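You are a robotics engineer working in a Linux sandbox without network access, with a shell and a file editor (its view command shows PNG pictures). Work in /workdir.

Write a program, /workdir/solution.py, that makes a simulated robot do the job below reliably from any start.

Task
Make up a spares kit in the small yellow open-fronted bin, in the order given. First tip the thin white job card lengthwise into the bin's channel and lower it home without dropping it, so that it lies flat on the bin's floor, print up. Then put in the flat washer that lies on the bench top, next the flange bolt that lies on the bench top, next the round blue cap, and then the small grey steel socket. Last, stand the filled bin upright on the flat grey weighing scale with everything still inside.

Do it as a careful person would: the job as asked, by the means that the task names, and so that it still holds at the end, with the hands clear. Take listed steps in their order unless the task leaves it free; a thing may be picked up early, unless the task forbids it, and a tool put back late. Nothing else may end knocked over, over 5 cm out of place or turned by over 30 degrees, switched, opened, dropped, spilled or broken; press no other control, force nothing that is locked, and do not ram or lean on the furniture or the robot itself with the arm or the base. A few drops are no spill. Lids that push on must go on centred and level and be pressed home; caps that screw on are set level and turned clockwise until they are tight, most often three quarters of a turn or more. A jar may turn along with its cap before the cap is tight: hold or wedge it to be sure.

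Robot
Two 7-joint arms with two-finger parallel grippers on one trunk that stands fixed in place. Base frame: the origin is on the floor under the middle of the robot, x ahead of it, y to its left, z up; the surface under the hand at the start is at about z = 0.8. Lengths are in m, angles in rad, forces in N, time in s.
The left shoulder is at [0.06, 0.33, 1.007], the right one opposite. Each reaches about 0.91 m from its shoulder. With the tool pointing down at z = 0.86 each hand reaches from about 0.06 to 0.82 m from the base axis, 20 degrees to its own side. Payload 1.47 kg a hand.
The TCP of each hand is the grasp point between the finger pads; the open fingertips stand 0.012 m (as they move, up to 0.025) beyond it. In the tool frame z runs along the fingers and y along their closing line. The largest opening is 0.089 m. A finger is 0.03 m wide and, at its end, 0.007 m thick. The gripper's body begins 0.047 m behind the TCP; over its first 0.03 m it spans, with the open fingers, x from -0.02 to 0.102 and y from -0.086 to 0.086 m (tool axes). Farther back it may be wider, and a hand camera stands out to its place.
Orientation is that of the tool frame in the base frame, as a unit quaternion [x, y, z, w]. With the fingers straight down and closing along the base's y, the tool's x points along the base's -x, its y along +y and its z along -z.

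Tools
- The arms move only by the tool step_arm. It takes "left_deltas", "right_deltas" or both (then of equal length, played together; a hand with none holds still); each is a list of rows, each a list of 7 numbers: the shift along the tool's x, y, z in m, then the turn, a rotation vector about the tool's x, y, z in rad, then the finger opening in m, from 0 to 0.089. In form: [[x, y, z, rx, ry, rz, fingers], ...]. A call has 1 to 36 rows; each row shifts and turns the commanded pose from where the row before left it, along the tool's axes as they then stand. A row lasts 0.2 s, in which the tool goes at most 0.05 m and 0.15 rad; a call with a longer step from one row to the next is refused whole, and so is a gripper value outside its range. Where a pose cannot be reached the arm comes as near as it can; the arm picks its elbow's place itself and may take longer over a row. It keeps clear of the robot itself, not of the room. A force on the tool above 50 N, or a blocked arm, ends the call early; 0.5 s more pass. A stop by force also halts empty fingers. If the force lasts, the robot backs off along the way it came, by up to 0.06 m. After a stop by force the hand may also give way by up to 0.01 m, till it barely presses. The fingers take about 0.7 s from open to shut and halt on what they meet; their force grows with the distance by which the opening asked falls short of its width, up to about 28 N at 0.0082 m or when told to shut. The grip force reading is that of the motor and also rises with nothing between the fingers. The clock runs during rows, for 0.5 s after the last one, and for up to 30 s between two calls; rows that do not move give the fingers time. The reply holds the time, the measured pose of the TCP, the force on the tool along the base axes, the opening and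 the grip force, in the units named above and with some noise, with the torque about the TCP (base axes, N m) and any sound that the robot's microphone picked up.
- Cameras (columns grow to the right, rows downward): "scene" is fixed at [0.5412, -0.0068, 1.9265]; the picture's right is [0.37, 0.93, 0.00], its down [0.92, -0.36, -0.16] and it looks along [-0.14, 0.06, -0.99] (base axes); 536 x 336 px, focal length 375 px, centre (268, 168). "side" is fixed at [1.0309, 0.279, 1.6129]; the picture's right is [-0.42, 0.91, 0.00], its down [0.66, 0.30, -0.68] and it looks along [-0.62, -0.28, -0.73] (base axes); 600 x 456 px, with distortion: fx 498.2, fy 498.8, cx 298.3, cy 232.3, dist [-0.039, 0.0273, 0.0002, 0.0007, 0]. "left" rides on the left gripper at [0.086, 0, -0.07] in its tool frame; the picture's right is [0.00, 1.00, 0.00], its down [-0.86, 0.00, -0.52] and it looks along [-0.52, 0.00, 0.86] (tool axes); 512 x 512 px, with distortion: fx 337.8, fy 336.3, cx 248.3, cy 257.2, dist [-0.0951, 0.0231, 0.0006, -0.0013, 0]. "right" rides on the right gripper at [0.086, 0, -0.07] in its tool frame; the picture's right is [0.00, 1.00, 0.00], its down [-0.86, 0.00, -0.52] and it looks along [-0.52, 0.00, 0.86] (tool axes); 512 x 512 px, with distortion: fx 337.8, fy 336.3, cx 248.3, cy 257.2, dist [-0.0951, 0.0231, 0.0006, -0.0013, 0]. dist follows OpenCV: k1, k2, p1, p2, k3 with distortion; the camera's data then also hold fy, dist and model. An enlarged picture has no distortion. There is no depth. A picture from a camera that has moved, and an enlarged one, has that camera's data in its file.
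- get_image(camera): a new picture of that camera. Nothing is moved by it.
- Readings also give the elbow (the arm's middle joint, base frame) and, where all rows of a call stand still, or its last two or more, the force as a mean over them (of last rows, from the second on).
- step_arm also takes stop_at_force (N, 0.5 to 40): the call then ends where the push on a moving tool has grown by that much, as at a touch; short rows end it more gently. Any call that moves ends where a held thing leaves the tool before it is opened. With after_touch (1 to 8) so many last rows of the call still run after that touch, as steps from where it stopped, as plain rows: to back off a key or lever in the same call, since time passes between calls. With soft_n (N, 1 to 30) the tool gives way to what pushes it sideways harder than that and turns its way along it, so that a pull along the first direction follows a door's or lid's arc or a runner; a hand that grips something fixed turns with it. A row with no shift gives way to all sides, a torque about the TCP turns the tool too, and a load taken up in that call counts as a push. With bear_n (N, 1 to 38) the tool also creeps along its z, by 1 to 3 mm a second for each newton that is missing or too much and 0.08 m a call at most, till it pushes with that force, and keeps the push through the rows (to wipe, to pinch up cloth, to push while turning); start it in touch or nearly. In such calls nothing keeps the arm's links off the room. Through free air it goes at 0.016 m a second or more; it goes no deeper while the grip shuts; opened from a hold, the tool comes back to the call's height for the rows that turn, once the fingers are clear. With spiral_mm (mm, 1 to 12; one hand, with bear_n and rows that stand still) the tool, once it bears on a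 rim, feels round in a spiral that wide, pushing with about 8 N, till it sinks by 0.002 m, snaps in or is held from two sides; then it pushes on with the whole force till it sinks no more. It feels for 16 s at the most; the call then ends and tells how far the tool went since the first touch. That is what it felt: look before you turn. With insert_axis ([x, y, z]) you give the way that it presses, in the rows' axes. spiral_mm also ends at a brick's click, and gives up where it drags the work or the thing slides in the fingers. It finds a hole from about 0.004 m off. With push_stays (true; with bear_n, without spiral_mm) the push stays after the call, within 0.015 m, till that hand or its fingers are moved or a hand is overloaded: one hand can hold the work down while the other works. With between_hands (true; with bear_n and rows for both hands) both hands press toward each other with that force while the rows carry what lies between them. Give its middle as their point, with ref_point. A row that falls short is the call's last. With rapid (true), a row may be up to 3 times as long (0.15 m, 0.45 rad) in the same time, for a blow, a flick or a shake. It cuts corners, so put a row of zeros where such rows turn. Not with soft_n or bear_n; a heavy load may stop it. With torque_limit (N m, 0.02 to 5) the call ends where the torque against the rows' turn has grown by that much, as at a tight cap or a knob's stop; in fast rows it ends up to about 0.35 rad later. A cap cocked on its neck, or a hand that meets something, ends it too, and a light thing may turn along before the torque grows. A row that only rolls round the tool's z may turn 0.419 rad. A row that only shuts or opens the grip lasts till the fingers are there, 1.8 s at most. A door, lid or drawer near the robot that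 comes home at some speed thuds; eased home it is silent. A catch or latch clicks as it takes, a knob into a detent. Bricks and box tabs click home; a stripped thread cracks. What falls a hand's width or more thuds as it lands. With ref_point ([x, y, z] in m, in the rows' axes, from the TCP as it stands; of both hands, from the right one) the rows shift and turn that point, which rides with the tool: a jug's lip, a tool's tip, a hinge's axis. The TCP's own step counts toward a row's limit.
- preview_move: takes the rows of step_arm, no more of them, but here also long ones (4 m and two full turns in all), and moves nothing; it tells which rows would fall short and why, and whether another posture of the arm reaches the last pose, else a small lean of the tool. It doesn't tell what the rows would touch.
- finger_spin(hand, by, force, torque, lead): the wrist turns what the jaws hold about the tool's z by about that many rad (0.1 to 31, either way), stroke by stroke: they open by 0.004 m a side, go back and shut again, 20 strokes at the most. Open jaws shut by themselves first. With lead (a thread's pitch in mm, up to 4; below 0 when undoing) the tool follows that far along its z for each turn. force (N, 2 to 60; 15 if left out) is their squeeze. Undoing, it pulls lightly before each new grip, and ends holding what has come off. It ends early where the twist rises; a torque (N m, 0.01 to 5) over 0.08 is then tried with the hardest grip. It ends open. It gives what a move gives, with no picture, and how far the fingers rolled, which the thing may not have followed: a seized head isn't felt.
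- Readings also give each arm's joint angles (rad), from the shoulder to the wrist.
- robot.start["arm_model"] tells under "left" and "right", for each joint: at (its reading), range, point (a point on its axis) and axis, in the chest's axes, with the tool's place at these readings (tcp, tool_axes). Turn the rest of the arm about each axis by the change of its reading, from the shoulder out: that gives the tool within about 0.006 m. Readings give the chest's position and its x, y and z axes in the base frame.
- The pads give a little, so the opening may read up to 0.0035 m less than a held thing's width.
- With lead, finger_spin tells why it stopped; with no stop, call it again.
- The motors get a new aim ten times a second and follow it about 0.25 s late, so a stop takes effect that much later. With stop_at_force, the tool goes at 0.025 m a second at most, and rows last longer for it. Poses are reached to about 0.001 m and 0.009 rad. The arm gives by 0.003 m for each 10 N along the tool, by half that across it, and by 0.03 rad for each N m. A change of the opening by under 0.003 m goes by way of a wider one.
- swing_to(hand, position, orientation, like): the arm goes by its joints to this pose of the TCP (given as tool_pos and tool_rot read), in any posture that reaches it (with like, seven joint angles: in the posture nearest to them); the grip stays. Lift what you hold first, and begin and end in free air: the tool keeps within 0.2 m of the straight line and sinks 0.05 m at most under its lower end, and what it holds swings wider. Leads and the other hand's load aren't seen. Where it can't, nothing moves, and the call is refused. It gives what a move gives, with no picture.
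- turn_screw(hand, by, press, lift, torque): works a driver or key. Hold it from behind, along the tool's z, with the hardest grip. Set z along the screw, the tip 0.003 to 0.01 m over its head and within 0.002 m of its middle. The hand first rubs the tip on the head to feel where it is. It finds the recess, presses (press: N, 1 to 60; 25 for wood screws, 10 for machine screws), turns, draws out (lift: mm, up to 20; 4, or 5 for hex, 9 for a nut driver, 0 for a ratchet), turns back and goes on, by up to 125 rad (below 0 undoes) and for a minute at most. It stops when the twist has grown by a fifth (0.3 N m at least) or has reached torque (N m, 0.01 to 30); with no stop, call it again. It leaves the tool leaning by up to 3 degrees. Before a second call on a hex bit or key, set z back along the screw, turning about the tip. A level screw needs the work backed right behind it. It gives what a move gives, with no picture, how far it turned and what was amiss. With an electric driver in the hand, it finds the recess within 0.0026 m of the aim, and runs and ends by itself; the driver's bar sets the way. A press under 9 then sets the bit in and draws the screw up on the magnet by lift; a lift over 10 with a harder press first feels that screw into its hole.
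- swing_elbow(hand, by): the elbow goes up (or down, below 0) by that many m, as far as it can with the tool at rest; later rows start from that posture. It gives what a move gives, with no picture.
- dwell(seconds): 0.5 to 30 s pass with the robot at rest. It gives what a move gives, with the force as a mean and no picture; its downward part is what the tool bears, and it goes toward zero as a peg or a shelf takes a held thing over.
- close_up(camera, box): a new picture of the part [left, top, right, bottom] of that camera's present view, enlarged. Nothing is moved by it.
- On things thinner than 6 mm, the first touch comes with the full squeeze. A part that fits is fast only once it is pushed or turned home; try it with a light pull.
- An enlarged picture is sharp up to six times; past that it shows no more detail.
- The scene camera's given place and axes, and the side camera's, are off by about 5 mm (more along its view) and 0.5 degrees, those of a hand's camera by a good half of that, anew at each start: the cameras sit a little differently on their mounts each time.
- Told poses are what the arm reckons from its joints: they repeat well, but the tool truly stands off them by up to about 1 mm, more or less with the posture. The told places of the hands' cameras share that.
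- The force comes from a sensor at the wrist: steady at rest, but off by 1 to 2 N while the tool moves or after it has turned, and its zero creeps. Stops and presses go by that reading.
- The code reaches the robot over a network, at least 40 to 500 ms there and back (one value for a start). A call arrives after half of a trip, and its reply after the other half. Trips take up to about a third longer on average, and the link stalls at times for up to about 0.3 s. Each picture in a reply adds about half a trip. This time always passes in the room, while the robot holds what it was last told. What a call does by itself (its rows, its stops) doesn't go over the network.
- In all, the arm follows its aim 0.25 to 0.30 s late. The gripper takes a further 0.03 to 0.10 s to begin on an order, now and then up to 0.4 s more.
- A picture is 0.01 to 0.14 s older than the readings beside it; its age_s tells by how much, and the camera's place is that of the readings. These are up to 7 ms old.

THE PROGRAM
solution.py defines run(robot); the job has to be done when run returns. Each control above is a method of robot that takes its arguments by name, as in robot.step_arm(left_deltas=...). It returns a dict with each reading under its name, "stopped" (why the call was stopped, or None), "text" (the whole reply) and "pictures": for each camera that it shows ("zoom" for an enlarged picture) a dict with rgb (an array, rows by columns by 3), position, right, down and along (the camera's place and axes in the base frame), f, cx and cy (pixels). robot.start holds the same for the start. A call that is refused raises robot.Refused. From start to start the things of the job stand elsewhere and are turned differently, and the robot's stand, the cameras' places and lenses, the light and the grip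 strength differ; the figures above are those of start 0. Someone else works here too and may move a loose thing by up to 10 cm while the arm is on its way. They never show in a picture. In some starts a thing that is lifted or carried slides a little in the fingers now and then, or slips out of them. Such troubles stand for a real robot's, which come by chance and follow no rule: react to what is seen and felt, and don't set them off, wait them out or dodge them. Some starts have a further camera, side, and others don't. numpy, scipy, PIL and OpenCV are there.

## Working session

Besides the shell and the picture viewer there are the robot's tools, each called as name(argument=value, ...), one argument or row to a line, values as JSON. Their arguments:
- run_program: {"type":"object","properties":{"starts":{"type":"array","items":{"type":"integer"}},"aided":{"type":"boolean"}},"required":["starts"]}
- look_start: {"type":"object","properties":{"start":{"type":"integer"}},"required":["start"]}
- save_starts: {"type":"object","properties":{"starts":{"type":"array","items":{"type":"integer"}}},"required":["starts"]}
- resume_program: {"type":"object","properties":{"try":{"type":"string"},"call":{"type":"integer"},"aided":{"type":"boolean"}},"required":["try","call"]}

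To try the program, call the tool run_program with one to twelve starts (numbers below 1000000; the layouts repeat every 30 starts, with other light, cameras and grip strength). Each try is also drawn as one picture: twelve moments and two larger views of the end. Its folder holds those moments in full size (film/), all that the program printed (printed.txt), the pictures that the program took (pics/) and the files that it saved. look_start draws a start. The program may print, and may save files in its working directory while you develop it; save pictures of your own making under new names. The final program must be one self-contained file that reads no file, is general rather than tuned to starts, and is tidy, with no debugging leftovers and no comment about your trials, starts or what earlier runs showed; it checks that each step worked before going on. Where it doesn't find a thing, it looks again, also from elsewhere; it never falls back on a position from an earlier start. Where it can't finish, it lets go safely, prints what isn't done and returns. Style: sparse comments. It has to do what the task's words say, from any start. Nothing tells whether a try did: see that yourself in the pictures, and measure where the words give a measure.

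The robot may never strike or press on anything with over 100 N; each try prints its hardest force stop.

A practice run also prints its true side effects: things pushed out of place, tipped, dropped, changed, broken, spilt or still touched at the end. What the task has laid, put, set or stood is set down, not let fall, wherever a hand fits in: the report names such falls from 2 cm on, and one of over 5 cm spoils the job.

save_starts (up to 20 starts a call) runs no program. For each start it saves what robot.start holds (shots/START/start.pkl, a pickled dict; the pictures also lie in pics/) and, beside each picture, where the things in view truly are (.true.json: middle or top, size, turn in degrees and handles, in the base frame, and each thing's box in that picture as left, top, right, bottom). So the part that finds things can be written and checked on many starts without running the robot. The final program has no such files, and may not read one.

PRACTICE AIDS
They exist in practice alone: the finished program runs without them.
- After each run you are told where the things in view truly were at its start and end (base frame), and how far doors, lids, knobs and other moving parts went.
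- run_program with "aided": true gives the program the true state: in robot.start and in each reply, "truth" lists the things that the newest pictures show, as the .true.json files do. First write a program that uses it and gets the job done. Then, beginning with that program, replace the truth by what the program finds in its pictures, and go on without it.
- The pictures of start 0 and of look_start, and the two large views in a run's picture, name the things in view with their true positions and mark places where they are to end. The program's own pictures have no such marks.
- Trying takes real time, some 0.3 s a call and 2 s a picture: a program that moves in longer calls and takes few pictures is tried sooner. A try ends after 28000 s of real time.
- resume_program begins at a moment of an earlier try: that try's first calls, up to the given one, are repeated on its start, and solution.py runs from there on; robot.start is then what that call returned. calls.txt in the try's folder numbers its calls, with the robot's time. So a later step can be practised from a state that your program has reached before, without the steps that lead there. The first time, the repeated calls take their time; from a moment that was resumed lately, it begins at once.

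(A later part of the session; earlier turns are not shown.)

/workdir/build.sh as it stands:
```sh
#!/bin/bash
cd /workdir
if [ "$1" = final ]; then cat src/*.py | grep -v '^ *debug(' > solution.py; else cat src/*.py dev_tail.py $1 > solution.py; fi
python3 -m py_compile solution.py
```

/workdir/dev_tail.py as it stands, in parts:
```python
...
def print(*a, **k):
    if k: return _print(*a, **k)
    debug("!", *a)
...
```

run_program(
  starts=[145,146,147,148,149,150,151,152,153,154,155,156],
  aided=false,
)

```text
start 145: the program ran to its end; ended at 660 s after 304 calls; force stops 0; side effects: none; picture: runs/044_start145/film.png
truly, at the start (base frame, m): job card middle [0.381, 0.389, 0.8], turned -123.0 degrees; small bolt bin top [0.447, 0.028, 0.804], turned 167.0 degrees; washer middle [0.4, 0.138, 0.801], turned -166.0 degrees; flange bolt middle [0.323, 0.064, 0.808], turned 118.0 degrees; new breather cap middle [0.613, 0.283, 0.808], turned 97.0 degrees; socket middle [0.556, 0.052, 0.814], turned -17.0 degrees; small bolt bin middle [0.447, 0.03, 0.837], turned 167.0 degrees; bench scale middle [0.416, -0.434, 0.809], turned -106.0 degrees; sponge middle [0.65, -0.05, 0.816]; rubber stamp middle [0.58, -0.297, 0.839], turned -90.0 degrees
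truly, at the end (base frame, m): job card middle [0.405, -0.427, 0.822], turned -29.0 degrees; small bolt bin top [0.414, -0.432, 0.822], turned 61.0 degrees; washer middle [0.435, -0.469, 0.823], turned 0.0 degrees; flange bolt middle [0.407, -0.414, 0.83], turned -28.0 degrees; new breather cap middle [0.454, -0.434, 0.83], turned -96.0 degrees; socket middle [0.408, -0.452, 0.836], turned 168.0 degrees; small bolt bin middle [0.416, -0.433, 0.855], turned 61.0 degrees; bench scale middle [0.416, -0.434, 0.809], turned -106.0 degrees; bench scale tare button middle [0.318, -0.463, 0.819], slid to -0.0 (shut 0.0, open 0.002); nutrunner trigger middle [0.644, -0.51, 1.003], slid to -0.0 (shut 0.0, open 0.004); main battery pack middle [0.67, -0.51, 1.112], turned -90.0 degrees
truly, parts that move: nutrunner trigger slides from 0 (shut) to 4 (open) mm: -0 at the start, -0 to -0 on the way, -0 at the end; bench scale tare button slides from 0 (shut) to 2 (open) mm: -0 at the start, -0 to -0 on the way, -0 at the end; left bench drawer slides from 0 (shut) to 380 (open) mm: 0 at the start, 0 to 0 on the way, 0 at the end

start 146: the program ran to its end; ended at 597 s after 286 calls; force stops 0; side effects: none; picture: runs/044_start146/film.png
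truly, at the start (base frame, m): job card middle [0.456, 0.314, 0.8], turned -66.0 degrees; small bolt bin top [0.482, -0.111, 0.804], turned -172.0 degrees; washer middle [0.471, 0.154, 0.801], turned -5.0 degrees; flange bolt middle [0.326, -0.019, 0.808], turned 115.0 degrees; new breather cap middle [0.68, 0.321, 0.808], turned -61.0 degrees; socket middle [0.541, 0.246, 0.814], turned -76.0 degrees; small bolt bin middle [0.482, -0.109, 0.837], turned -172.0 degrees; bench scale middle [0.428, -0.351, 0.809], turned 21.0 degrees; sponge middle [0.7, -0.05, 0.816]; rubber stamp middle [0.63, -0.312, 0.839], turned -90.0 degrees
truly, at the end (base frame, m): job card middle [0.431, -0.356, 0.822], turned -81.0 degrees; small bolt bin top [0.428, -0.347, 0.822], turned -171.0 degrees; washer middle [0.443, -0.306, 0.823], turned 9.0 degrees; flange bolt middle [0.42, -0.361, 0.83], turned 99.0 degrees; new breather cap middle [0.4, -0.315, 0.83], turned 54.0 degrees; socket middle [0.445, -0.34, 0.836], turned -51.0 degrees; small bolt bin middle [0.428, -0.345, 0.855], turned -171.0 degrees; bench scale middle [0.428, -0.351, 0.809], turned 21.0 degrees; bench scale tare button middle [0.51, -0.412, 0.819], slid to -0.0 (shut 0.0, open 0.002)
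truly, parts that move: bench scale tare button slides from 0 (shut) to 2 (open) mm: -0 at the start, -0 to -0 on the way, -0 at the end; nutrunner trigger slides from 0 (shut) to 4 (open) mm: -0 at the start, -0 to -0 on the way, -0 at the end; left bench drawer slides from 0 (shut) to 380 (open) mm: 0 at the start, 0 to 0 on the way, 0 at the end

start 147: the program ran to its end; ended at 669 s after 319 calls; force stops 0; side effects: none; picture: runs/044_start147/film.png
truly, at the start (base frame, m): job card middle [0.35, 0.382, 0.8], turned 57.0 degrees; small bolt bin top [0.401, 0.01, 0.804], turned -118.0 degrees; washer middle [0.519, 0.2, 0.801], turned -16.0 degrees; flange bolt middle [0.539, -0.125, 0.808], turned -134.0 degrees; new breather cap middle [0.343, 0.165, 0.808], turned 49.0 degrees; socket middle [0.527, 0.405, 0.814], turned -37.0 degrees; small bolt bin middle [0.399, 0.011, 0.837], turned -118.0 degrees; bench scale middle [0.437, -0.351, 0.809], turned 6.0 degrees; rubber stamp middle [0.58, -0.257, 0.839], turned -90.0 degrees; sponge middle [0.65, -0.05, 0.816]
truly, at the end (base frame, m): job card middle [0.434, -0.362, 0.822], turned -97.0 degrees; small bolt bin top [0.438, -0.352, 0.822], turned 173.0 degrees; washer middle [0.459, -0.319, 0.823], turned -7.0 degrees; flange bolt middle [0.424, -0.366, 0.83], turned 83.0 degrees; new breather cap middle [0.423, -0.316, 0.83], turned 118.0 degrees; socket middle [0.458, -0.351, 0.836], turned -7.0 degrees; small bolt bin middle [0.438, -0.35, 0.855], turned 173.0 degrees; bench scale middle [0.437, -0.351, 0.809], turned 6.0 degrees; bench scale tare button middle [0.5, -0.431, 0.819], slid to -0.0 (shut 0.0, open 0.002)
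truly, parts that move: bench scale tare button slides from 0 (shut) to 2 (open) mm: -0 at the start, -0 to -0 on the way, -0 at the end; nutrunner trigger slides from 0 (shut) to 4 (open) mm: -0 at the start, -0 to -0 on the way, -0 at the end; left bench drawer slides from 0 (shut) to 380 (open) mm: 0 at the start, 0 to 0 on the way, 0 at the end

start 148: the program ran to its end; ended at 610 s after 335 calls; force stops 0; side effects: none; picture: runs/044_start148/film.png
truly, at the start (base frame, m): job card middle [0.3, 0.427, 0.8], turned 75.0 degrees; small bolt bin top [0.424, 0.033, 0.804], turned -7.0 degrees; washer middle [0.33, -0.044, 0.801], turned 22.0 degrees; flange bolt middle [0.554, -0.02, 0.808], turned -142.0 degrees; new breather cap middle [0.444, 0.202, 0.808], turned -38.0 degrees; socket middle [0.598, 0.239, 0.814], turned -2.0 degrees; small bolt bin middle [0.424, 0.031, 0.837], turned -7.0 degrees; bench scale middle [0.415, -0.278, 0.809], turned -71.0 degrees; rubber stamp middle [0.58, -0.276, 0.839], turned -90.0 degrees; bench scale tare button middle [0.351, -0.358, 0.819], slid to -0.0 (shut 0.0, open 0.002)
truly, at the end (base frame, m): job card middle [0.404, -0.28, 0.822], turned -175.0 degrees; small bolt bin top [0.414, -0.279, 0.822], turned 95.0 degrees; washer middle [0.452, -0.295, 0.823], turned 34.0 degrees; flange bolt middle [0.4, -0.267, 0.83], turned 5.0 degrees; new breather cap middle [0.448, -0.257, 0.83], turned -92.0 degrees; socket middle [0.42, -0.299, 0.836], turned -85.0 degrees; small bolt bin middle [0.416, -0.279, 0.855], turned 95.0 degrees; bench scale middle [0.415, -0.278, 0.809], turned -71.0 degrees; bench scale tare button middle [0.351, -0.358, 0.819], slid to -0.0 (shut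 0.0, open 0.002); nutrunner trigger middle [0.644, -0.51, 1.003], slid to -0.0 (shut 0.0, open 0.004); main battery pack middle [0.67, -0.51, 1.112], turned -90.0 degrees
truly, parts that move: bench scale tare button slides from 0 (shut) to 2 (open) mm: -0 at the start, -0 to -0 on the way, -0 at the end; nutrunner trigger slides from 0 (shut) to 4 (open) mm: -0 at the start, -0 to -0 on the way, -0 at the end; left bench drawer slides from 0 (shut) to 380 (open) mm: 0 at the start, 0 to 0 on the way, 0 at the end

start 149: the program ran to its end; ended at 691 s after 338 calls; force stops 0; side effects: none; picture: runs/044_start149/film.png
truly, at the start (base frame, m): job card middle [0.401, 0.415, 0.8], turned 85.0 degrees; small bolt bin top [0.5, 0.212, 0.804], turned -20.0 degrees; washer middle [0.319, 0.373, 0.801], turned -111.0 degrees; flange bolt middle [0.324, 0.045, 0.808], turned -6.0 degrees; new breather cap middle [0.602, 0.22, 0.808], turned 91.0 degrees; socket middle [0.478, 0.445, 0.814], turned -56.0 degrees; small bolt bin middle [0.499, 0.21, 0.837], turned -20.0 degrees; bench scale middle [0.425, -0.25, 0.809], turned -2.0 degrees; left bench drawer middle [0.494, 0.35, 0.675], slid to 0.0 (shut 0.0, open 0.38); old breather cap middle [0.848, 0.42, 0.94], turned -90.0 degrees; front right nut middle [0.834, 0.328, 0.929], turned -90.0 degrees; front left nut middle [0.834, 0.512, 0.929], turned -90.0 degrees
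truly, at the end (base frame, m): job card middle [0.428, -0.238, 0.822], turned -105.0 degrees; small bolt bin top [0.426, -0.247, 0.822], turned -15.0 degrees; washer middle [0.397, -0.279, 0.823], turned -15.0 degrees; flange bolt middle [0.439, -0.237, 0.83], turned -105.0 degrees; new breather cap middle [0.436, -0.287, 0.83], turned 90.0 degrees; socket middle [0.404, -0.247, 0.836], turned -15.0 degrees; small bolt bin middle [0.425, -0.249, 0.855], turned -15.0 degrees; bench scale middle [0.425, -0.25, 0.809], turned -2.0 degrees
truly, parts that move: left bench drawer slides from 0 (shut) to 380 (open) mm: 0 at the start, 0 to 0 on the way, 0 at the end; bench scale tare button slides from 0 (shut) to 2 (open) mm: -0 at the start, -0 to -0 on the way, -0 at the end

start 150: the program ran to its end; ended at 598 s after 302 calls; force stops 0; side effects: none; picture: runs/044_start150/film.png
truly, at the start (base frame, m): job card middle [0.415, 0.367, 0.8], turned -102.0 degrees; small bolt bin top [0.583, 0.05, 0.804], turned 180.0 degrees; washer middle [0.409, 0.11, 0.801], turned 178.0 degrees; flange bolt middle [0.341, -0.132, 0.808], turned 87.0 degrees; new breather cap middle [0.383, 0.208, 0.808], turned 68.0 degrees; socket middle [0.605, 0.351, 0.814], turned -10.0 degrees; small bolt bin middle [0.583, 0.052, 0.837], turned 180.0 degrees; bench scale middle [0.456, -0.319, 0.809], turned -36.0 degrees; bench scale tare button middle [0.451, -0.421, 0.819], slid to -0.0 (shut 0.0, open 0.002); rubber stamp middle [0.693, -0.25, 0.839], turned -90.0 degrees
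truly, at the end (base frame, m): job card middle [0.448, -0.327, 0.822], turned 41.0 degrees; small bolt bin top [0.455, -0.32, 0.822], turned 131.0 degrees; washer middle [0.495, -0.31, 0.823], turned -170.0 degrees; flange bolt middle [0.434, -0.318, 0.83], turned 40.0 degrees; new breather cap middle [0.467, -0.282, 0.83], turned 95.0 degrees; socket middle [0.47, -0.332, 0.836], turned 11.0 degrees; small bolt bin middle [0.457, -0.319, 0.855], turned 131.0 degrees; bench scale middle [0.456, -0.319, 0.809], turned -36.0 degrees; bench scale tare button middle [0.451, -0.421, 0.819], slid to -0.0 (shut 0.0, open 0.002)
truly, parts that move: bench scale tare button slides from 0 (shut) to 2 (open) mm: -0 at the start, -0 to -0 on the way, -0 at the end; nutrunner trigger slides from 0 (shut) to 4 (open) mm: -0 at the start, -0 to -0 on the way, -0 at the end; left bench drawer slides from 0 (shut) to 380 (open) mm: 0 at the start, 0 to 0 on the way, 0 at the end

start 151: the program ran to its end; ended at 616 s after 322 calls; force stops 0; side effects: none; picture: runs/044_start151/film.png
truly, at the start (base frame, m): job card middle [0.363, 0.317, 0.8], turned -70.0 degrees; small bolt bin top [0.441, 0.151, 0.804], turned -123.0 degrees; washer middle [0.601, 0.079, 0.801], turned -64.0 degrees; flange bolt middle [0.346, 0.027, 0.808], turned -80.0 degrees; new breather cap middle [0.489, 0.408, 0.808], turned -70.0 degrees; socket middle [0.64, 0.201, 0.814], turned -14.0 degrees; small bolt bin middle [0.439, 0.152, 0.837], turned -123.0 degrees; bench scale middle [0.465, -0.149, 0.809], turned 27.0 degrees; bench scale tare button middle [0.553, -0.2, 0.819], slid to -0.0 (shut 0.0, open 0.002); rubber stamp middle [0.63, -0.153, 0.839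], turned -90.0 degrees; left bench drawer middle [0.494, 0.35, 0.675], slid to 0.0 (shut 0.0, open 0.38); sponge middle [0.7, 0.05, 0.816]
truly, at the end (base frame, m): job card middle [0.47, -0.161, 0.822], turned -75.0 degrees; small bolt bin top [0.466, -0.152, 0.822], turned -165.0 degrees; washer middle [0.475, -0.111, 0.823], turned 100.0 degrees; flange bolt middle [0.456, -0.168, 0.83], turned 105.0 degrees; new breather cap middle [0.439, -0.122, 0.83], turned -26.0 degrees; socket middle [0.485, -0.142, 0.836], turned 65.0 degrees; small bolt bin middle [0.465, -0.15, 0.855], turned -165.0 degrees; bench scale middle [0.465, -0.149, 0.809], turned 27.0 degrees
truly, parts that move: bench scale tare button slides from 0 (shut) to 2 (open) mm: -0 at the start, -0 to -0 on the way, -0 at the end; left bench drawer slides from 0 (shut) to 380 (open) mm: 0 at the start, 0 to 0 on the way, 0 at the end; nutrunner trigger slides from 0 (shut) to 4 (open) mm: -0 at the start, -0 to -0 on the way, -0 at the end

start 152: the program ran to its end; ended at 495 s after 254 calls; force stops 0; side effects: none; picture: runs/044_start152/film.png
truly, at the start (base frame, m): job card middle [0.429, 0.51, 0.8], turned -14.0 degrees; small bolt bin top [0.532, 0.143, 0.804], turned -75.0 degrees; washer middle [0.445, 0.011, 0.801], turned 33.0 degrees; flange bolt middle [0.375, 0.115, 0.808], turned -64.0 degrees; new breather cap middle [0.331, 0.34, 0.808], turned -67.0 degrees; socket middle [0.561, 0.262, 0.814], turned -68.0 degrees; small bolt bin middle [0.53, 0.142, 0.837], turned -75.0 degrees; bench scale middle [0.423, -0.209, 0.809], turned 50.0 degrees; bench scale tare button middle [0.524, -0.222, 0.819], slid to -0.0 (shut 0.0, open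 0.002); left bench drawer middle [0.494, 0.3, 0.675], slid to 0.0 (shut 0.0, open 0.38)
truly, at the end (base frame, m): job card middle [0.431, -0.22, 0.822], turned -53.0 degrees; small bolt bin top [0.425, -0.211, 0.822], turned -143.0 degrees; washer middle [0.416, -0.171, 0.823], turned 157.0 degrees; flange bolt middle [0.423, -0.232, 0.83], turned 127.0 degrees; new breather cap middle [0.389, -0.196, 0.83], turned -119.0 degrees; socket middle [0.44, -0.196, 0.836], turned -123.0 degrees; small bolt bin middle [0.424, -0.21, 0.855], turned -143.0 degrees; bench scale middle [0.423, -0.209, 0.809], turned 50.0 degrees
truly, parts that move: bench scale tare button slides from 0 (shut) to 2 (open) mm: -0 at the start, -0 to -0 on the way, -0 at the end; left bench drawer slides from 0 (shut) to 380 (open) mm: 0 at the start, 0 to 0 on the way, 0 at the end; nutrunner trigger slides from 0 (shut) to 4 (open) mm: -0 at the start, -0 to -0 on the way, -0 at the end

start 153: the program ran to its end; ended at 681 s after 330 calls; force stops 1, the hardest at 50 N; side effects: none; picture: runs/044_start153/film.png
truly, at the start (base frame, m): job card middle [0.548, 0.384, 0.8], turned -110.0 degrees; small bolt bin top [0.62, 0.05, 0.804], turned 180.0 degrees; washer middle [0.527, 0.032, 0.801], turned 1.0 degrees; flange bolt middle [0.452, 0.11, 0.808], turned 127.0 degrees; new breather cap middle [0.52, 0.283, 0.808], turned 166.0 degrees; socket middle [0.529, 0.105, 0.814], turned 128.0 degrees; small bolt bin middle [0.62, 0.052, 0.837], turned 180.0 degrees; bench scale middle [0.464, -0.215, 0.809], turned 117.0 degrees; bench scale tare button middle [0.515, -0.127, 0.819], slid to -0.0 (shut 0.0, open 0.002)
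truly, at the end (base frame, m): job card middle [0.453, -0.218, 0.822], turned 15.0 degrees; small bolt bin top [0.463, -0.216, 0.822], turned 105.0 degrees; washer middle [0.504, -0.226, 0.823], turned 45.0 degrees; flange bolt middle [0.446, -0.208, 0.83], turned 15.0 degrees; new breather cap middle [0.491, -0.188, 0.83], turned 152.0 degrees; socket middle [0.472, -0.236, 0.836], turned 127.0 degrees; small bolt bin middle [0.465, -0.215, 0.855], turned 105.0 degrees; bench scale middle [0.464, -0.215, 0.809], turned 117.0 degrees
truly, parts that move: bench scale tare button slides from 0 (shut) to 2 (open) mm: -0 at the start, -0 to -0 on the way, -0 at the end; nutrunner trigger slides from 0 (shut) to 4 (open) mm: -0 at the start, -0 to -0 on the way, -0 at the end; left bench drawer slides from 0 (shut) to 380 (open) mm: 0 at the start, 0 to 0 on the way, 0 at the end
Trying again: the fingers missed the washer.

start 154: the program ran to its end; ended at 600 s after 318 calls; force stops 0; side effects: none; picture: runs/044_start154/film.png
truly, at the start (base frame, m): job card middle [0.473, 0.349, 0.8], turned -150.0 degrees; small bolt bin top [0.476, 0.025, 0.804], turned -4.0 degrees; washer middle [0.508, 0.235, 0.801], turned 40.0 degrees; flange bolt middle [0.391, 0.14, 0.808], turned 91.0 degrees; new breather cap middle [0.47, 0.18, 0.808], turned 163.0 degrees; socket middle [0.663, 0.45, 0.814], turned -128.0 degrees; small bolt bin middle [0.476, 0.023, 0.837], turned -4.0 degrees; bench scale middle [0.432, -0.209, 0.809], turned 165.0 degrees; bench scale tare button middle [0.402, -0.112, 0.819], slid to -0.0 (shut 0.0, open 0.002); rubber stamp middle [0.631, -0.25, 0.839], turned -90.0 degrees
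truly, at the end (base frame, m): job card middle [0.439, -0.198, 0.822], turned -119.0 degrees; small bolt bin top [0.434, -0.207, 0.822], turned -29.0 degrees; washer middle [0.397, -0.23, 0.823], turned -29.0 degrees; flange bolt middle [0.454, -0.203, 0.83], turned -119.0 degrees; new breather cap middle [0.435, -0.25, 0.83], turned -92.0 degrees; socket middle [0.414, -0.201, 0.836], turned -49.0 degrees; small bolt bin middle [0.433, -0.209, 0.855], turned -29.0 degrees; bench scale middle [0.432, -0.209, 0.809], turned 165.0 degrees
truly, parts that move: bench scale tare button slides from 0 (shut) to 2 (open) mm: -0 at the start, -0 to -0 on the way, -0 at the end; left bench drawer slides from 0 (shut) to 380 (open) mm: 0 at the start, 0 to 0 on the way, 0 at the end

start 155: the program ran to its end; ended at 659 s after 329 calls; force stops 0; side effects: none; picture: runs/044_start155/film.png
truly, at the start (base frame, m): job card middle [0.596, 0.353, 0.8], turned -126.0 degrees; small bolt bin top [0.642, 0.118, 0.804], turned 8.0 degrees; washer middle [0.531, -0.023, 0.801], turned 38.0 degrees; flange bolt middle [0.481, -0.115, 0.808], turned -61.0 degrees; new breather cap middle [0.553, 0.237, 0.808], turned 167.0 degrees; socket middle [0.509, 0.32, 0.814], turned -29.0 degrees; small bolt bin middle [0.642, 0.116, 0.837], turned 8.0 degrees; bench scale middle [0.512, -0.283, 0.809], turned 121.0 degrees; bench scale tare button middle [0.558, -0.192, 0.819], slid to -0.0 (shut 0.0, open 0.002)
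truly, at the end (base frame, m): job card middle [0.5, -0.285, 0.822], turned 19.0 degrees; small bolt bin top [0.51, -0.284, 0.822], turned 109.0 degrees; washer middle [0.55, -0.294, 0.823], turned -132.0 degrees; flange bolt middle [0.494, -0.275, 0.83], turned 19.0 degrees; new breather cap middle [0.537, -0.254, 0.83], turned -159.0 degrees; socket middle [0.52, -0.304, 0.836], turned -72.0 degrees; small bolt bin middle [0.512, -0.283, 0.855], turned 109.0 degrees; bench scale middle [0.512, -0.283, 0.809], turned 121.0 degrees
truly, parts that move: bench scale tare button slides from 0 (shut) to 2 (open) mm: -0 at the start, -0 to -0 on the way, -0 at the end; nutrunner trigger slides from 0 (shut) to 4 (open) mm: -0 at the start, -0 to -0 on the way, -0 at the end; left bench drawer slides from 0 (shut) to 380 (open) mm: 0 at the start, 0 to 0 on the way, 0 at the end

start 156: the program ran to its end; ended at 612 s after 301 calls; force stops 0; side effects: none; picture: runs/044_start156/film.png
truly, at the start (base frame, m): job card middle [0.637, 0.413, 0.8], turned -2.0 degrees; small bolt bin top [0.653, 0.13, 0.804], turned 70.0 degrees; washer middle [0.466, 0.07, 0.801], turned -103.0 degrees; flange bolt middle [0.43, 0.254, 0.808], turned -8.0 degrees; new breather cap middle [0.681, 0.232, 0.808], turned 69.0 degrees; socket middle [0.729, 0.535, 0.814], turned -158.0 degrees; small bolt bin middle [0.655, 0.129, 0.837], turned 70.0 degrees; bench scale middle [0.498, -0.268, 0.809], turned -15.0 degrees; left bench drawer middle [0.544, 0.3, 0.675], slid to 0.0 (shut 0.0, open 0.38)
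truly, at the end (base frame, m): job card middle [0.491, -0.28, 0.822], turned -117.0 degrees; small bolt bin top [0.497, -0.271, 0.822], turned 153.0 degrees; washer middle [0.533, -0.246, 0.823], turned 33.0 degrees; flange bolt middle [0.48, -0.276, 0.83], turned 63.0 degrees; new breather cap middle [0.496, -0.229, 0.83], turned -32.0 degrees; socket middle [0.518, -0.277, 0.836], turned -88.0 degrees; small bolt bin middle [0.498, -0.269, 0.855], turned 153.0 degrees; bench scale middle [0.498, -0.268, 0.809], turned -15.0 degrees
truly, parts that move: left bench drawer slides from 0 (shut) to 380 (open) mm: 0 at the start, 0 to 0 on the way, 0 at the end; bench scale tare button slides from 0 (shut) to 2 (open) mm: -0 at the start, -0 to -0 on the way, -0 at the end; nutrunner trigger slides from 0 (shut) to 4 (open) mm: -0 at the start, -0 to -0 on the way, -0 at the end
```

```bash
cd /workdir; awk 'NF>4' runs/044_start153/calls.txt | head; ls runs/044_start153/pics/*.png | sed 's/.*\///; s/.png//; s/_left/l/; s/_right/r/' | tr '\n' ' '; echo; awk '$4=="get_image"{printf "%s(%d) ", $1,$2}' runs/044_start153/calls.txt; ls runs/044_start153/film
```

```text
000l 000r 000_scene 000_side 008r 010r 014r 017r 021r 028l 032l 035l 038l 042l 045l 049l 054l 067l 072l 084l 087l 098l 103l 114l 118l 123l 136l 138l 144l 151l 155l 156l 164l 169l 177l 180l 184l 188l 219l 223l 226l 229l 246l 258l 261l 264l 268l 279l 290l 293l 297l 301l 309l 320l 324l 327l 332l 341l 352l 354l 357l 362l 367l 376l 
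6(13) 8(16) 11(20) 13(24) 16(33) 21(44) 24(50) 27(55) 29(60) 32(64) 34(68) 37(86) 41(94) 50(112) 54(119) 63(141) 66(145) 75(167) 79(174) 88(195) 91(202) 95(212) 106(241) 108(243) 113(251) 119(266) 123(273) 124(274) 131(291) 135(299) 142(321) 145(325) 148(332) 152(339) 180(390) 184(398) 187(403) 190(408) 205(439) 216(461) 219(466) 222(471) 226(478) 236(497) 246(518) 249(522) 253(528) 257(533) 264(548) 274(569) 278(574) 281(579) 286(587) 294(603) 305(625) 307(629) 309(634) 314(644) 319(657) 327(674) 00_0s.png
01_24s.png
02_63s.png
03_95s.png
04_119s.png
05_170s.png
06_212s.png
07_299s.png
08_369s.png
09_460s.png
10_634s.png
11_681s.png
```

View /workdir/runs/044_start153/film.png

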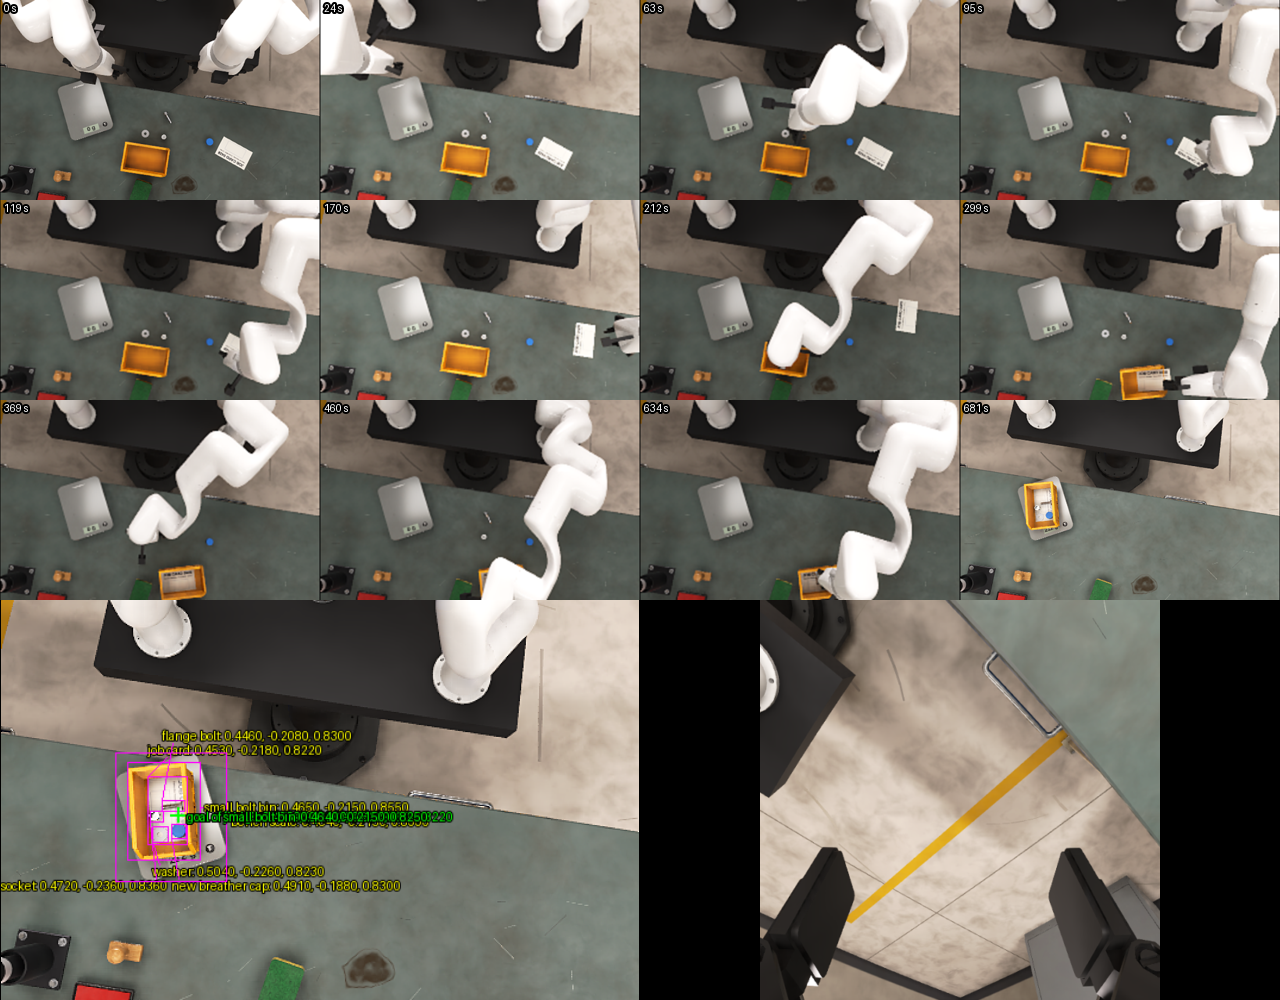

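```bash
cd /workdir; ./build.sh; awk '$1>=152 && $1<=181 {printf "%s:%.1f%s ", $1, $2-p, substr($4,1,1)} {p=$2}' runs/044_start153/calls.txt
```

```text
152:0.3g 153:5.8s 154:2.1s 155:1.4s 156:1.4s 157:2.6s 158:2.0s 159:1.9s 160:1.4s 161:2.6s 162:1.5s 163:1.4s 164:2.2s 165:1.4s 166:1.7s 167:2.4s 168:1.4s 169:1.5s 170:2.0s 171:1.8s 172:2.1s 173:1.0s 174:1.3s 175:1.4s 176:2.2s 177:1.9s 178:1.2s 179:1.2s 180:0.3g 181:1.8s 
```

run_program(
  starts=[153],
  aided=true,
)

```text
start 153: the program ran to its end; ended at 665 s after 320 calls; force stops 0; side effects: none; picture: runs/045_start153/film.png
truly, at the start (base frame, m): job card middle [0.548, 0.384, 0.8], turned -110.0 degrees; small bolt bin top [0.62, 0.05, 0.804], turned 180.0 degrees; washer middle [0.527, 0.032, 0.801], turned 1.0 degrees; flange bolt middle [0.452, 0.11, 0.808], turned 127.0 degrees; new breather cap middle [0.52, 0.283, 0.808], turned 166.0 degrees; socket middle [0.529, 0.105, 0.814], turned 128.0 degrees; small bolt bin middle [0.62, 0.052, 0.837], turned 180.0 degrees; bench scale middle [0.464, -0.215, 0.809], turned 117.0 degrees; bench scale tare button middle [0.515, -0.127, 0.819], slid to -0.0 (shut 0.0, open 0.002)
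truly, at the end (base frame, m): job card middle [0.453, -0.218, 0.822], turned 13.0 degrees; small bolt bin top [0.463, -0.216, 0.822], turned 103.0 degrees; washer middle [0.505, -0.227, 0.823], turned -77.0 degrees; flange bolt middle [0.448, -0.207, 0.83], turned 13.0 degrees; new breather cap middle [0.494, -0.189, 0.83], turned -17.0 degrees; socket middle [0.473, -0.236, 0.836], turned -17.0 degrees; small bolt bin middle [0.465, -0.216, 0.855], turned 103.0 degrees; bench scale middle [0.464, -0.215, 0.809], turned 117.0 degrees
truly, parts that move: bench scale tare button slides from 0 (shut) to 2 (open) mm: -0 at the start, -0 to -0 on the way, -0 at the end; nutrunner trigger slides from 0 (shut) to 4 (open) mm: -0 at the start, -0 to -0 on the way, -0 at the end; left bench drawer slides from 0 (shut) to 380 (open) mm: 0 at the start, 0 to 0 on the way, 0 at the end
```

```bash
cd /workdir; cat > solution.py <<'E'
def run(robot):
    s = robot.start
    print(s.get("stopped"), [s[k] for k in ("left_tool_pos", "left_contact_force", "left_grip_width", "left_grip_force")])
E
sed -n '/@ .* put_part washer/,/washer held/p' runs/045_start153/log.txt | cut -c1-200 | sed 's/\[ *-\?[0-9.]* *-\?[0-9.]* *-\?[0-9.]* *-\?[0-9.]* *-\?[0-9.]* *-\?[0-9.]* *-\?[0-9.]* *\] \[/[/' | tail -32 | cut -c1-130
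```

```text
158 353 step_arm l 1 [0.4894 0.0314 0.9261] y179 [-0.3 -0.1  0.7] 0.0696 0.0   
   # [159] spot washer   [0.527 0.03  0.   ] 0.7 err [ 0 -2]
160 356 step_arm l 2 [0.4893 0.0309 0.9595] y180 [ 0.  -0.3  0. ] 0.0696 0.2   
161 360 step_arm l 17 [0.6733 0.2225 0.9817] y-75 [ 0.5 -0.2  0.2] 0.0696 0.1   
   # [162] spot bin   [0.681 0.197 3.392] 0.84 err [0 1] -1d
163 362 step_arm l 1 [0.6741 0.2225 0.9818] y-76 [ 0.3 -0.5  0.3] 0.0416 0.1   
164 366 step_arm l 14 [0.5271 0.0303 0.9605] y-165 [-0.4 -0.2  0.1] 0.0416 0.0   
165 367 step_arm l 1 [0.5263 0.0295 0.925 ] y-165 [-0.2 -0.2  0. ] 0.0416 0.1   
   # [166] still washer   [0.527 0.03  0.   ] 0.81 err [ 0 -2]
167 372 step_arm l 20 [0.5274 0.0298 0.8296] y-165 [-0.1 -0.3  0. ] 0.0416 0.0 {'stop_at_force': 5.0}  
168 375 step_arm l 11 [0.5277 0.0297 0.8248] y-165 [ 0.3  0.3 -0.1] 0.0416 0.1 {'stop_at_force': 2.0} stopped in row 7 (left hand)
169 376 step_arm l 6 [0.5271 0.0305 0.8248] y-165 [ 0.2 -0.1  0.5] 0.0416 0.1 {'stop_at_force': 2.0} stopped in row 3 (left hand):
170 378 step_arm l 3 [0.5274 0.0302 0.8247] y-165 [-2.3  1.4  5.3] 0.042 1.0 {'bear_n': 3}  
171 380 step_arm l 5 [0.5274 0.0301 0.8255] y-165 [-1.1  0.5  4.5] 0.0284 2.1 {'bear_n': 3}  
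172 382 step_arm l 5 [0.5274 0.0302 0.8255] y-165 [-0.3  0.   2.9] 0.0284 9.8 {'bear_n': 3}  
173 383 step_arm l 1 [0.5274 0.0305 0.8247] y-165 [-0.4  0.2  0.2] 0.042 0.1   
174 385 step_arm l 3 [0.5274 0.0301 0.8315] y-155 [ 0.  -0.2 -0.1] 0.042 0.0 {'stop_at_force': 10.0}  
175 387 step_arm l 13 [0.5267 0.0296 0.8248] y-155 [-0.1  0.   0.1] 0.042 0.1 {'stop_at_force': 2.0} stopped in row 8 (left hand):
176 389 step_arm l 6 [0.5268 0.0299 0.8246] y-155 [-0.2 -0.1  0.5] 0.042 0.0 {'stop_at_force': 2.0} stopped in row 4 (left hand): 
177 390 step_arm l 3 [0.527  0.0294 0.8245] y-155 [-1.2  0.6  3.2] 0.042 0.1 {'bear_n': 3}  
178 392 step_arm l 5 [0.5275 0.0297 0.8258] y-155 [0.7 0.8 3.6] 0.0296 7.6 {'bear_n': 3}  
179 394 step_arm l 1 [0.5266 0.0304 0.8246] y-155 [0.2 1.3 3.1] 0.0424 0.6   
180 395 step_arm l 4 [0.5273 0.0298 0.8311] y-175 [-0.3  0.   0.2] 0.042 0.0 {'stop_at_force': 10.0}  
181 398 step_arm l 13 [0.5269 0.0298 0.8248] y-175 [0.2 0.2 0. ] 0.042 0.1 {'stop_at_force': 2.0} stopped in row 9 (left hand): th
182 399 step_arm l 6 [0.5269 0.0295 0.8247] y-175 [-0.1 -0.1  0.8] 0.042 0.1 {'stop_at_force': 2.0} stopped in row 3 (left hand): 
183 401 step_arm l 3 [0.527  0.0296 0.8246] y-175 [-0.6 -0.8  3.3] 0.042 0.0 {'bear_n': 3}  
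184 403 step_arm l 5 [0.5273 0.0301 0.8258] y-175 [ 0.7 -0.1  1. ] 0.026 0.3 {'bear_n': 3} stopped in row 4 (left hand): the held 
185 405 step_arm l 5 [0.5281 0.0306 0.8259] y-175 [-1.1  0.9  3.6] 0.026 0.2 {'bear_n': 3}  
186 407 step_arm l 5 [0.5281 0.0306 0.8259] y-175 [-0.7  0.2  2.2] 0.026 7.2 {'bear_n': 3}  
187 408 step_arm l 1 [0.5276 0.0307 0.8277] y-175 [-0.2  0.  -0.2] 0.026 7.7   
188 409 step_arm l 3 [0.5277 0.0307 0.8276] y-175 [ 0.   0.2 -0.2] 0.026 26.9   
   # [188] washer held 0.026
```

resume_program(
  try="044_start153",
  call=175,
  aided=true,
)

```text
start 153: the program ran to its end; ended at 384 s after 0 calls; force stops 1, the hardest at 50 N; side effects: none; picture: runs/046_start153/film.png
truly, at the start (base frame, m): job card middle [0.548, 0.384, 0.8], turned -110.0 degrees; small bolt bin top [0.62, 0.05, 0.804], turned 180.0 degrees; washer middle [0.527, 0.032, 0.801], turned 1.0 degrees; flange bolt middle [0.452, 0.11, 0.808], turned 127.0 degrees; new breather cap middle [0.52, 0.283, 0.808], turned 166.0 degrees; socket middle [0.529, 0.105, 0.814], turned 128.0 degrees; small bolt bin middle [0.62, 0.052, 0.837], turned 180.0 degrees; bench scale middle [0.464, -0.215, 0.809], turned 117.0 degrees; bench scale tare button middle [0.515, -0.127, 0.819], slid to -0.0 (shut 0.0, open 0.002)
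truly, at the end (base frame, m): job card middle [0.684, 0.185, 0.804], turned 105.0 degrees; small bolt bin top [0.681, 0.196, 0.804], turned -165.0 degrees; washer middle [0.525, 0.04, 0.801], turned 5.0 degrees; flange bolt middle [0.452, 0.11, 0.808], turned 127.0 degrees; new breather cap middle [0.52, 0.283, 0.808], turned 166.0 degrees; socket middle [0.529, 0.105, 0.814], turned 128.0 degrees; small bolt bin middle [0.681, 0.198, 0.837], turned -165.0 degrees; bench scale middle [0.464, -0.215, 0.809], turned 117.0 degrees; bench scale tare button middle [0.515, -0.127, 0.819], slid to -0.0 (shut 0.0, open 0.002); sponge middle [0.75, 0.05, 0.816]; rubber stamp middle [0.73, -0.25, 0.839], turned -90.0 degrees; left bench drawer middle [0.544, 0.35, 0.675], slid to 0.0 (shut 0.0, open 0.38); bronze bush middle [0.886, 0.09, 0.815], turned -90.0 degrees; bronze bush middle [0.878, 0.145, 0.815], turned -90.0 degrees; bronze bush middle [0.87, 0.2, 0.815], turned -90.0 degrees; ink pad middle [0.87, -0.275, 0.808], turned -90.0 degrees
truly, parts that move: bench scale tare button slides from 0 (shut) to 2 (open) mm: -0 at the start, -0 to -0 on the way, -0 at the end; nutrunner trigger slides from 0 (shut) to 4 (open) mm: -0 at the start, -0 to -0 on the way, -0 at the end; left bench drawer slides from 0 (shut) to 380 (open) mm: 0 at the start, 0 to 0 on the way, 0 at the end
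None [[0.5271, 0.0311, 0.8284], [-0.1, 0.2, -0.3], 0.0416, 0.1]
```

resume_program(
  try="044_start153",
  call=152,
)

```text
start 153: the program ran to its end; ended at 340 s after 0 calls; force stops 0; side effects: none; picture: runs/047_start153/film.png
truly, at the start (base frame, m): job card middle [0.548, 0.384, 0.8], turned -110.0 degrees; small bolt bin top [0.62, 0.05, 0.804], turned 180.0 degrees; washer middle [0.527, 0.032, 0.801], turned 1.0 degrees; flange bolt middle [0.452, 0.11, 0.808], turned 127.0 degrees; new breather cap middle [0.52, 0.283, 0.808], turned 166.0 degrees; socket middle [0.529, 0.105, 0.814], turned 128.0 degrees; small bolt bin middle [0.62, 0.052, 0.837], turned 180.0 degrees; bench scale middle [0.464, -0.215, 0.809], turned 117.0 degrees; bench scale tare button middle [0.515, -0.127, 0.819], slid to -0.0 (shut 0.0, open 0.002)
truly, at the end (base frame, m): job card middle [0.684, 0.185, 0.804], turned 105.0 degrees; small bolt bin top [0.681, 0.196, 0.804], turned -165.0 degrees; washer middle [0.527, 0.032, 0.801], turned 1.0 degrees; flange bolt middle [0.452, 0.11, 0.808], turned 127.0 degrees; new breather cap middle [0.52, 0.283, 0.808], turned 166.0 degrees; socket middle [0.529, 0.105, 0.814], turned 128.0 degrees; small bolt bin middle [0.681, 0.198, 0.837], turned -165.0 degrees; bench scale middle [0.464, -0.215, 0.809], turned 117.0 degrees; bench scale tare button middle [0.515, -0.127, 0.819], slid to -0.0 (shut 0.0, open 0.002); sponge middle [0.75, 0.05, 0.816]; rubber stamp middle [0.73, -0.25, 0.839], turned -90.0 degrees; bronze bush middle [0.886, 0.09, 0.815], turned -90.0 degrees; bronze bush middle [0.878, 0.145, 0.815], turned -90.0 degrees; bronze bush middle [0.87, 0.2, 0.815], turned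 -90.0 degrees; left bench drawer middle [0.544, 0.35, 0.675], slid to 0.0 (shut 0.0, open 0.38)
truly, parts that move: bench scale tare button slides from 0 (shut) to 2 (open) mm: -0 at the start, -0 to -0 on the way, -0 at the end; nutrunner trigger slides from 0 (shut) to 4 (open) mm: -0 at the start, -0 to -0 on the way, -0 at the end; left bench drawer slides from 0 (shut) to 380 (open) mm: 0 at the start, 0 to 0 on the way, 0 at the end
None [[0.5268, 0.0298, 0.9253], [-0.6, 0.0, -0.3], 0.0416, 0.2]
```

```bash
cd /workdir; awk '$1>=104 && $1<=152 {printf "%s:%.1f%s ", $1, $2-p, substr($4,1,2)} {p=$2}' runs/044_start153/calls.txt; echo; awk '$1>=112 && $1<=157' runs/045_start153/log.txt | grep -v '#' | cut -c1-200 | sed 's/\[ *-\?[0-9.]* *-\?[0-9.]* *-\?[0-9.]* *-\?[0-9.]* *-\?[0-9.]* *-\?[0-9.]* *-\?[0-9.]* *\] \[/[/' | cut -c1-120
```

```text
104:1.8st 105:2.4st 106:0.3ge 107:1.7st 108:0.3ge 109:1.7st 110:4.1st 111:1.6sw 112:1.0st 113:0.3ge 114:5.8st 115:1.9st 116:1.6st 117:2.4st 118:2.6st 119:0.4ge 120:4.6st 121:1.6sw 122:1.0st 123:0.3ge 124:0.5ge 125:2.0st 126:7.7st 127:1.4st 128:1.6st 129:1.9st 130:2.2st 131:0.3ge 132:2.0st 133:4.6st 134:1.2st 135:0.3ge 136:3.4st 137:8.1st 138:4.2st 139:2.0st 140:2.1st 141:1.7st 142:0.3ge 143:3.0st 144:1.2st 145:0.3ge 146:2.1st 147:4.0st 148:0.3ge 149:1.5st 150:3.7st 151:1.8st 152:0.3ge 
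112 247 step_arm l 2 [0.5731 0.0497 0.8717] y-90 [0.1 0.3 0.2] 0.004 25.7   
113 252 step_arm l 19 [0.5728 0.0502 0.9812] y-91 [-0.1  0.1 -1.4] 0.004 25.4   
114 254 step_arm l 6 [0.6342 0.1888 0.9825] y-75 [ 0.2 -0.1 -1. ] 0.004 26.2   
115 260 step_arm l 25 [0.6341 0.189  0.8852] y-75 [ 0.   0.3 -1.6] 0.004 25.6 {'stop_at_force': 4.5}  
116 263 step_arm l 13 [0.6351 0.1883 0.8716] y-75 [0.  0.  0.2] 0.004 26.0 {'stop_at_force': 4.5} stopped in row 10 (lef
117 265 step_arm l 6 [0.6353 0.1882 0.8716] y-75 [0.5 0.1 0.1] 0.004 26.4 {'stop_at_force': 4.5} stopped in row 4 (left 
118 266 step_arm l 2 [0.6352 0.1881 0.8714] y-75 [ 0.2  0.  -0.1] 0.03 0.0   
119 268 step_arm l 5 [0.6343 0.1886 0.9593] y-75 [ 0.2  0.2 -0.6] 0.03 0.0   
120 270 step_arm l 6 [0.6757 0.1766 1.013 ] y-97 [-0.1 -0.2 -0.2] 0.03 0.0   
122 272 step_arm l 2 [0.6769 0.1779 1.0109] y-98 [-0.1 -0.1  0.2] 0.03 0.1   
124 274 step_arm l 1 [0.6773 0.1777 1.0112] y-98 [-0.3  0.1  0.1] 0.0888 0.1   
125 278 step_arm l 16 [0.3222 0.5479 0.9609] y-1 [0.  0.1 0.8] 0.0888 0.0   
126 280 swing_to l 0 [0.3206 0.5461 0.9604] y-1 [1.1 0.4 0.5] 0.0888 0.1   
127 281 step_arm l 1 [0.3207 0.5459 0.9248] y-1 [ 0.8 -0.3  0.1] 0.0888 0.1   
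129 287 step_arm l 24 [0.3211 0.5454 0.8091] y-1 [-0.1  0.1  0.1] 0.0888 0.0 {'stop_at_force': 5.0}  
130 289 step_arm l 4 [0.3211 0.5454 0.8092] y-1 [0.  0.2 0. ] 0.076 25.2   
131 291 step_arm l 4 [0.3212 0.5454 0.8214] y-1 [-0.1  0.2 -0.6] 0.076 24.4   
132 293 step_arm l 7 [0.3211 0.5457 0.9605] y-1 [ 0.2  0.4 -0.7] 0.076 25.0   
133 295 step_arm l 5 [0.4531 0.5459 0.9591] y-1 [0. 0. 0.] 0.076 25.1   
135 300 step_arm l 14 [0.654  0.297  0.9703] y-75 [-0.9  0.  -0.5] 0.076 24.7   
136 302 swing_to l 0 [0.6539 0.2953 0.9693] y-76 [-1.   0.2 -0.5] 0.076 24.8   
139 304 step_arm l 1 [0.655  0.2967 0.9569] y-76 [-0.7 -0.2 -0.1] 0.076 25.2   
140 312 step_arm l 34 [0.6555 0.2961 0.8553] y-76 [0.4 0.4 0.7] 0.076 24.7 {'stop_at_force': 3.0}  
141 313 step_arm l 2 [0.6555 0.2958 0.855 ] y-76 [0.4 0.4 0. ] 0.0888 0.0   
142 315 step_arm l 4 [0.6495 0.3207 0.8645] y-76 [0.3 0.1 0. ] 0.0888 0.0   
143 317 step_arm l 5 [0.6496 0.32   0.961 ] y-76 [0.2 0.2 0.1] 0.0888 0.2   
144 319 step_arm l 6 [0.6764 0.1773 1.0099] y-98 [ 0.3  0.1 -0.3] 0.0888 0.0   
146 321 step_arm l 1 [0.6762 0.1775 1.0103] y-98 [ 0.4  0.4 -0.1] 0.0696 0.0   
147 326 step_arm l 18 [0.6569 0.295  0.9593] y-166 [ 0.3  0.6 -0.9] 0.0696 0.1   
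148 327 step_arm l 1 [0.6568 0.2934 0.9341] y-166 [ 0.6  0.4 -0.7] 0.0696 0.1   
150 331 step_arm l 13 [0.6559 0.2947 0.8735] y-165 [ 0.5 -0.1  0. ] 0.0696 0.0 {'stop_at_force': 5.0}  
151 339 step_arm l 36 [0.6775 0.2115 0.8722] y-166 [-0.1  0.3 -0.3] 0.0696 0.1 {'stop_at_force': 8.0}  
152 343 step_arm l 18 [0.6756 0.2197 0.8316] y-166 [ 0.  -0.5 -0.1] 0.0696 0.1 {'stop_at_force': 8.0}  
153 345 step_arm l 6 [0.6751 0.2191 0.8462] y-166 [-0.2 -0.2  0.1] 0.0696 0.0   
154 347 step_arm l 6 [0.6759 0.2198 0.9606] y-165 [-0.3 -0.5 -0.6] 0.0696 0.0   
155 349 step_arm l 3 [0.6578 0.1937 1.0115] y-166 [-0.3 -0.4  0.6] 0.0696 0.1   
157 352 step_arm l 8 [0.4898 0.0307 0.9586] y-180 [-0.2 -0.1 -0.2] 0.0696 0.1   
```

resume_program(
  try="044_start153",
  call=159,
)

```text
start 153: the program ran to its end; ended at 357 s after 0 calls; force stops 0; side effects: none; picture: runs/048_start153/film.png
truly, at the start (base frame, m): job card middle [0.548, 0.384, 0.8], turned -110.0 degrees; small bolt bin top [0.62, 0.05, 0.804], turned 180.0 degrees; washer middle [0.527, 0.032, 0.801], turned 1.0 degrees; flange bolt middle [0.452, 0.11, 0.808], turned 127.0 degrees; new breather cap middle [0.52, 0.283, 0.808], turned 166.0 degrees; socket middle [0.529, 0.105, 0.814], turned 128.0 degrees; small bolt bin middle [0.62, 0.052, 0.837], turned 180.0 degrees; bench scale middle [0.464, -0.215, 0.809], turned 117.0 degrees; bench scale tare button middle [0.515, -0.127, 0.819], slid to -0.0 (shut 0.0, open 0.002)
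truly, at the end (base frame, m): job card middle [0.684, 0.185, 0.804], turned 105.0 degrees; small bolt bin top [0.681, 0.196, 0.804], turned -165.0 degrees; washer middle [0.527, 0.032, 0.801], turned 4.0 degrees; flange bolt middle [0.452, 0.11, 0.808], turned 127.0 degrees; new breather cap middle [0.52, 0.283, 0.808], turned 166.0 degrees; socket middle [0.529, 0.105, 0.814], turned 128.0 degrees; small bolt bin middle [0.681, 0.198, 0.837], turned -165.0 degrees; bench scale middle [0.464, -0.215, 0.809], turned 117.0 degrees; bench scale tare button middle [0.515, -0.127, 0.819], slid to -0.0 (shut 0.0, open 0.002); sponge middle [0.75, 0.05, 0.816]; rubber stamp middle [0.73, -0.25, 0.839], turned -90.0 degrees; left bench drawer middle [0.544, 0.35, 0.675], slid to 0.0 (shut 0.0, open 0.38); bronze bush middle [0.886, 0.09, 0.815], turned -90.0 degrees; bronze bush middle [0.878, 0.145, 0.815], turned -90.0 degrees; bronze bush middle [0.87, 0.2, 0.815], turned -90.0 degrees; ink pad middle [0.87, -0.275, 0.808], turned -90.0 degrees
truly, parts that move: bench scale tare button slides from 0 (shut) to 2 (open) mm: -0 at the start, -0 to -0 on the way, -0 at the end; left bench drawer slides from 0 (shut) to 380 (open) mm: 0 at the start, 0 to 0 on the way, 0 at the end
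None [[0.5272, 0.0312, 0.8255], [0.1, 0.2, -0.1], 0.0416, 0.1]
```

resume_program(
  try="044_start153",
  call=164,
)

```text
start 153: the program ran to its end; ended at 366 s after 0 calls; force stops 0; side effects: washer is still touched; picture: runs/049_start153/film.png
truly, at the start (base frame, m): job card middle [0.548, 0.384, 0.8], turned -110.0 degrees; small bolt bin top [0.62, 0.05, 0.804], turned 180.0 degrees; washer middle [0.527, 0.032, 0.801], turned 1.0 degrees; flange bolt middle [0.452, 0.11, 0.808], turned 127.0 degrees; new breather cap middle [0.52, 0.283, 0.808], turned 166.0 degrees; socket middle [0.529, 0.105, 0.814], turned 128.0 degrees; small bolt bin middle [0.62, 0.052, 0.837], turned 180.0 degrees; bench scale middle [0.464, -0.215, 0.809], turned 117.0 degrees; bench scale tare button middle [0.515, -0.127, 0.819], slid to -0.0 (shut 0.0, open 0.002)
truly, at the end (base frame, m): job card middle [0.684, 0.185, 0.804], turned 105.0 degrees; small bolt bin top [0.681, 0.196, 0.804], turned -165.0 degrees; washer middle [0.527, 0.031, 0.801], turned 4.0 degrees; flange bolt middle [0.452, 0.11, 0.808], turned 127.0 degrees; new breather cap middle [0.52, 0.283, 0.808], turned 166.0 degrees; socket middle [0.529, 0.105, 0.814], turned 128.0 degrees; small bolt bin middle [0.681, 0.198, 0.837], turned -165.0 degrees; bench scale middle [0.464, -0.215, 0.809], turned 117.0 degrees; bench scale tare button middle [0.515, -0.127, 0.819], slid to -0.0 (shut 0.0, open 0.002); sponge middle [0.75, 0.05, 0.816]; rubber stamp middle [0.73, -0.25, 0.839], turned -90.0 degrees; left bench drawer middle [0.544, 0.35, 0.675], slid to 0.0 (shut 0.0, open 0.38); bronze bush middle [0.886, 0.09, 0.815], turned -90.0 degrees; bronze bush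 middle [0.878, 0.145, 0.815], turned -90.0 degrees; bronze bush middle [0.87, 0.2, 0.815], turned -90.0 degrees; ink pad middle [0.87, -0.275, 0.808], turned -90.0 degrees
truly, parts that move: bench scale tare button slides from 0 (shut) to 2 (open) mm: -0 at the start, -0 to -0 on the way, -0 at the end; left bench drawer slides from 0 (shut) to 380 (open) mm: 0 at the start, 0 to 0 on the way, 0 at the end
None [[0.5278, 0.0301, 0.8256], [0.8, 0.8, 3.9], 0.0296, 5.8]
```

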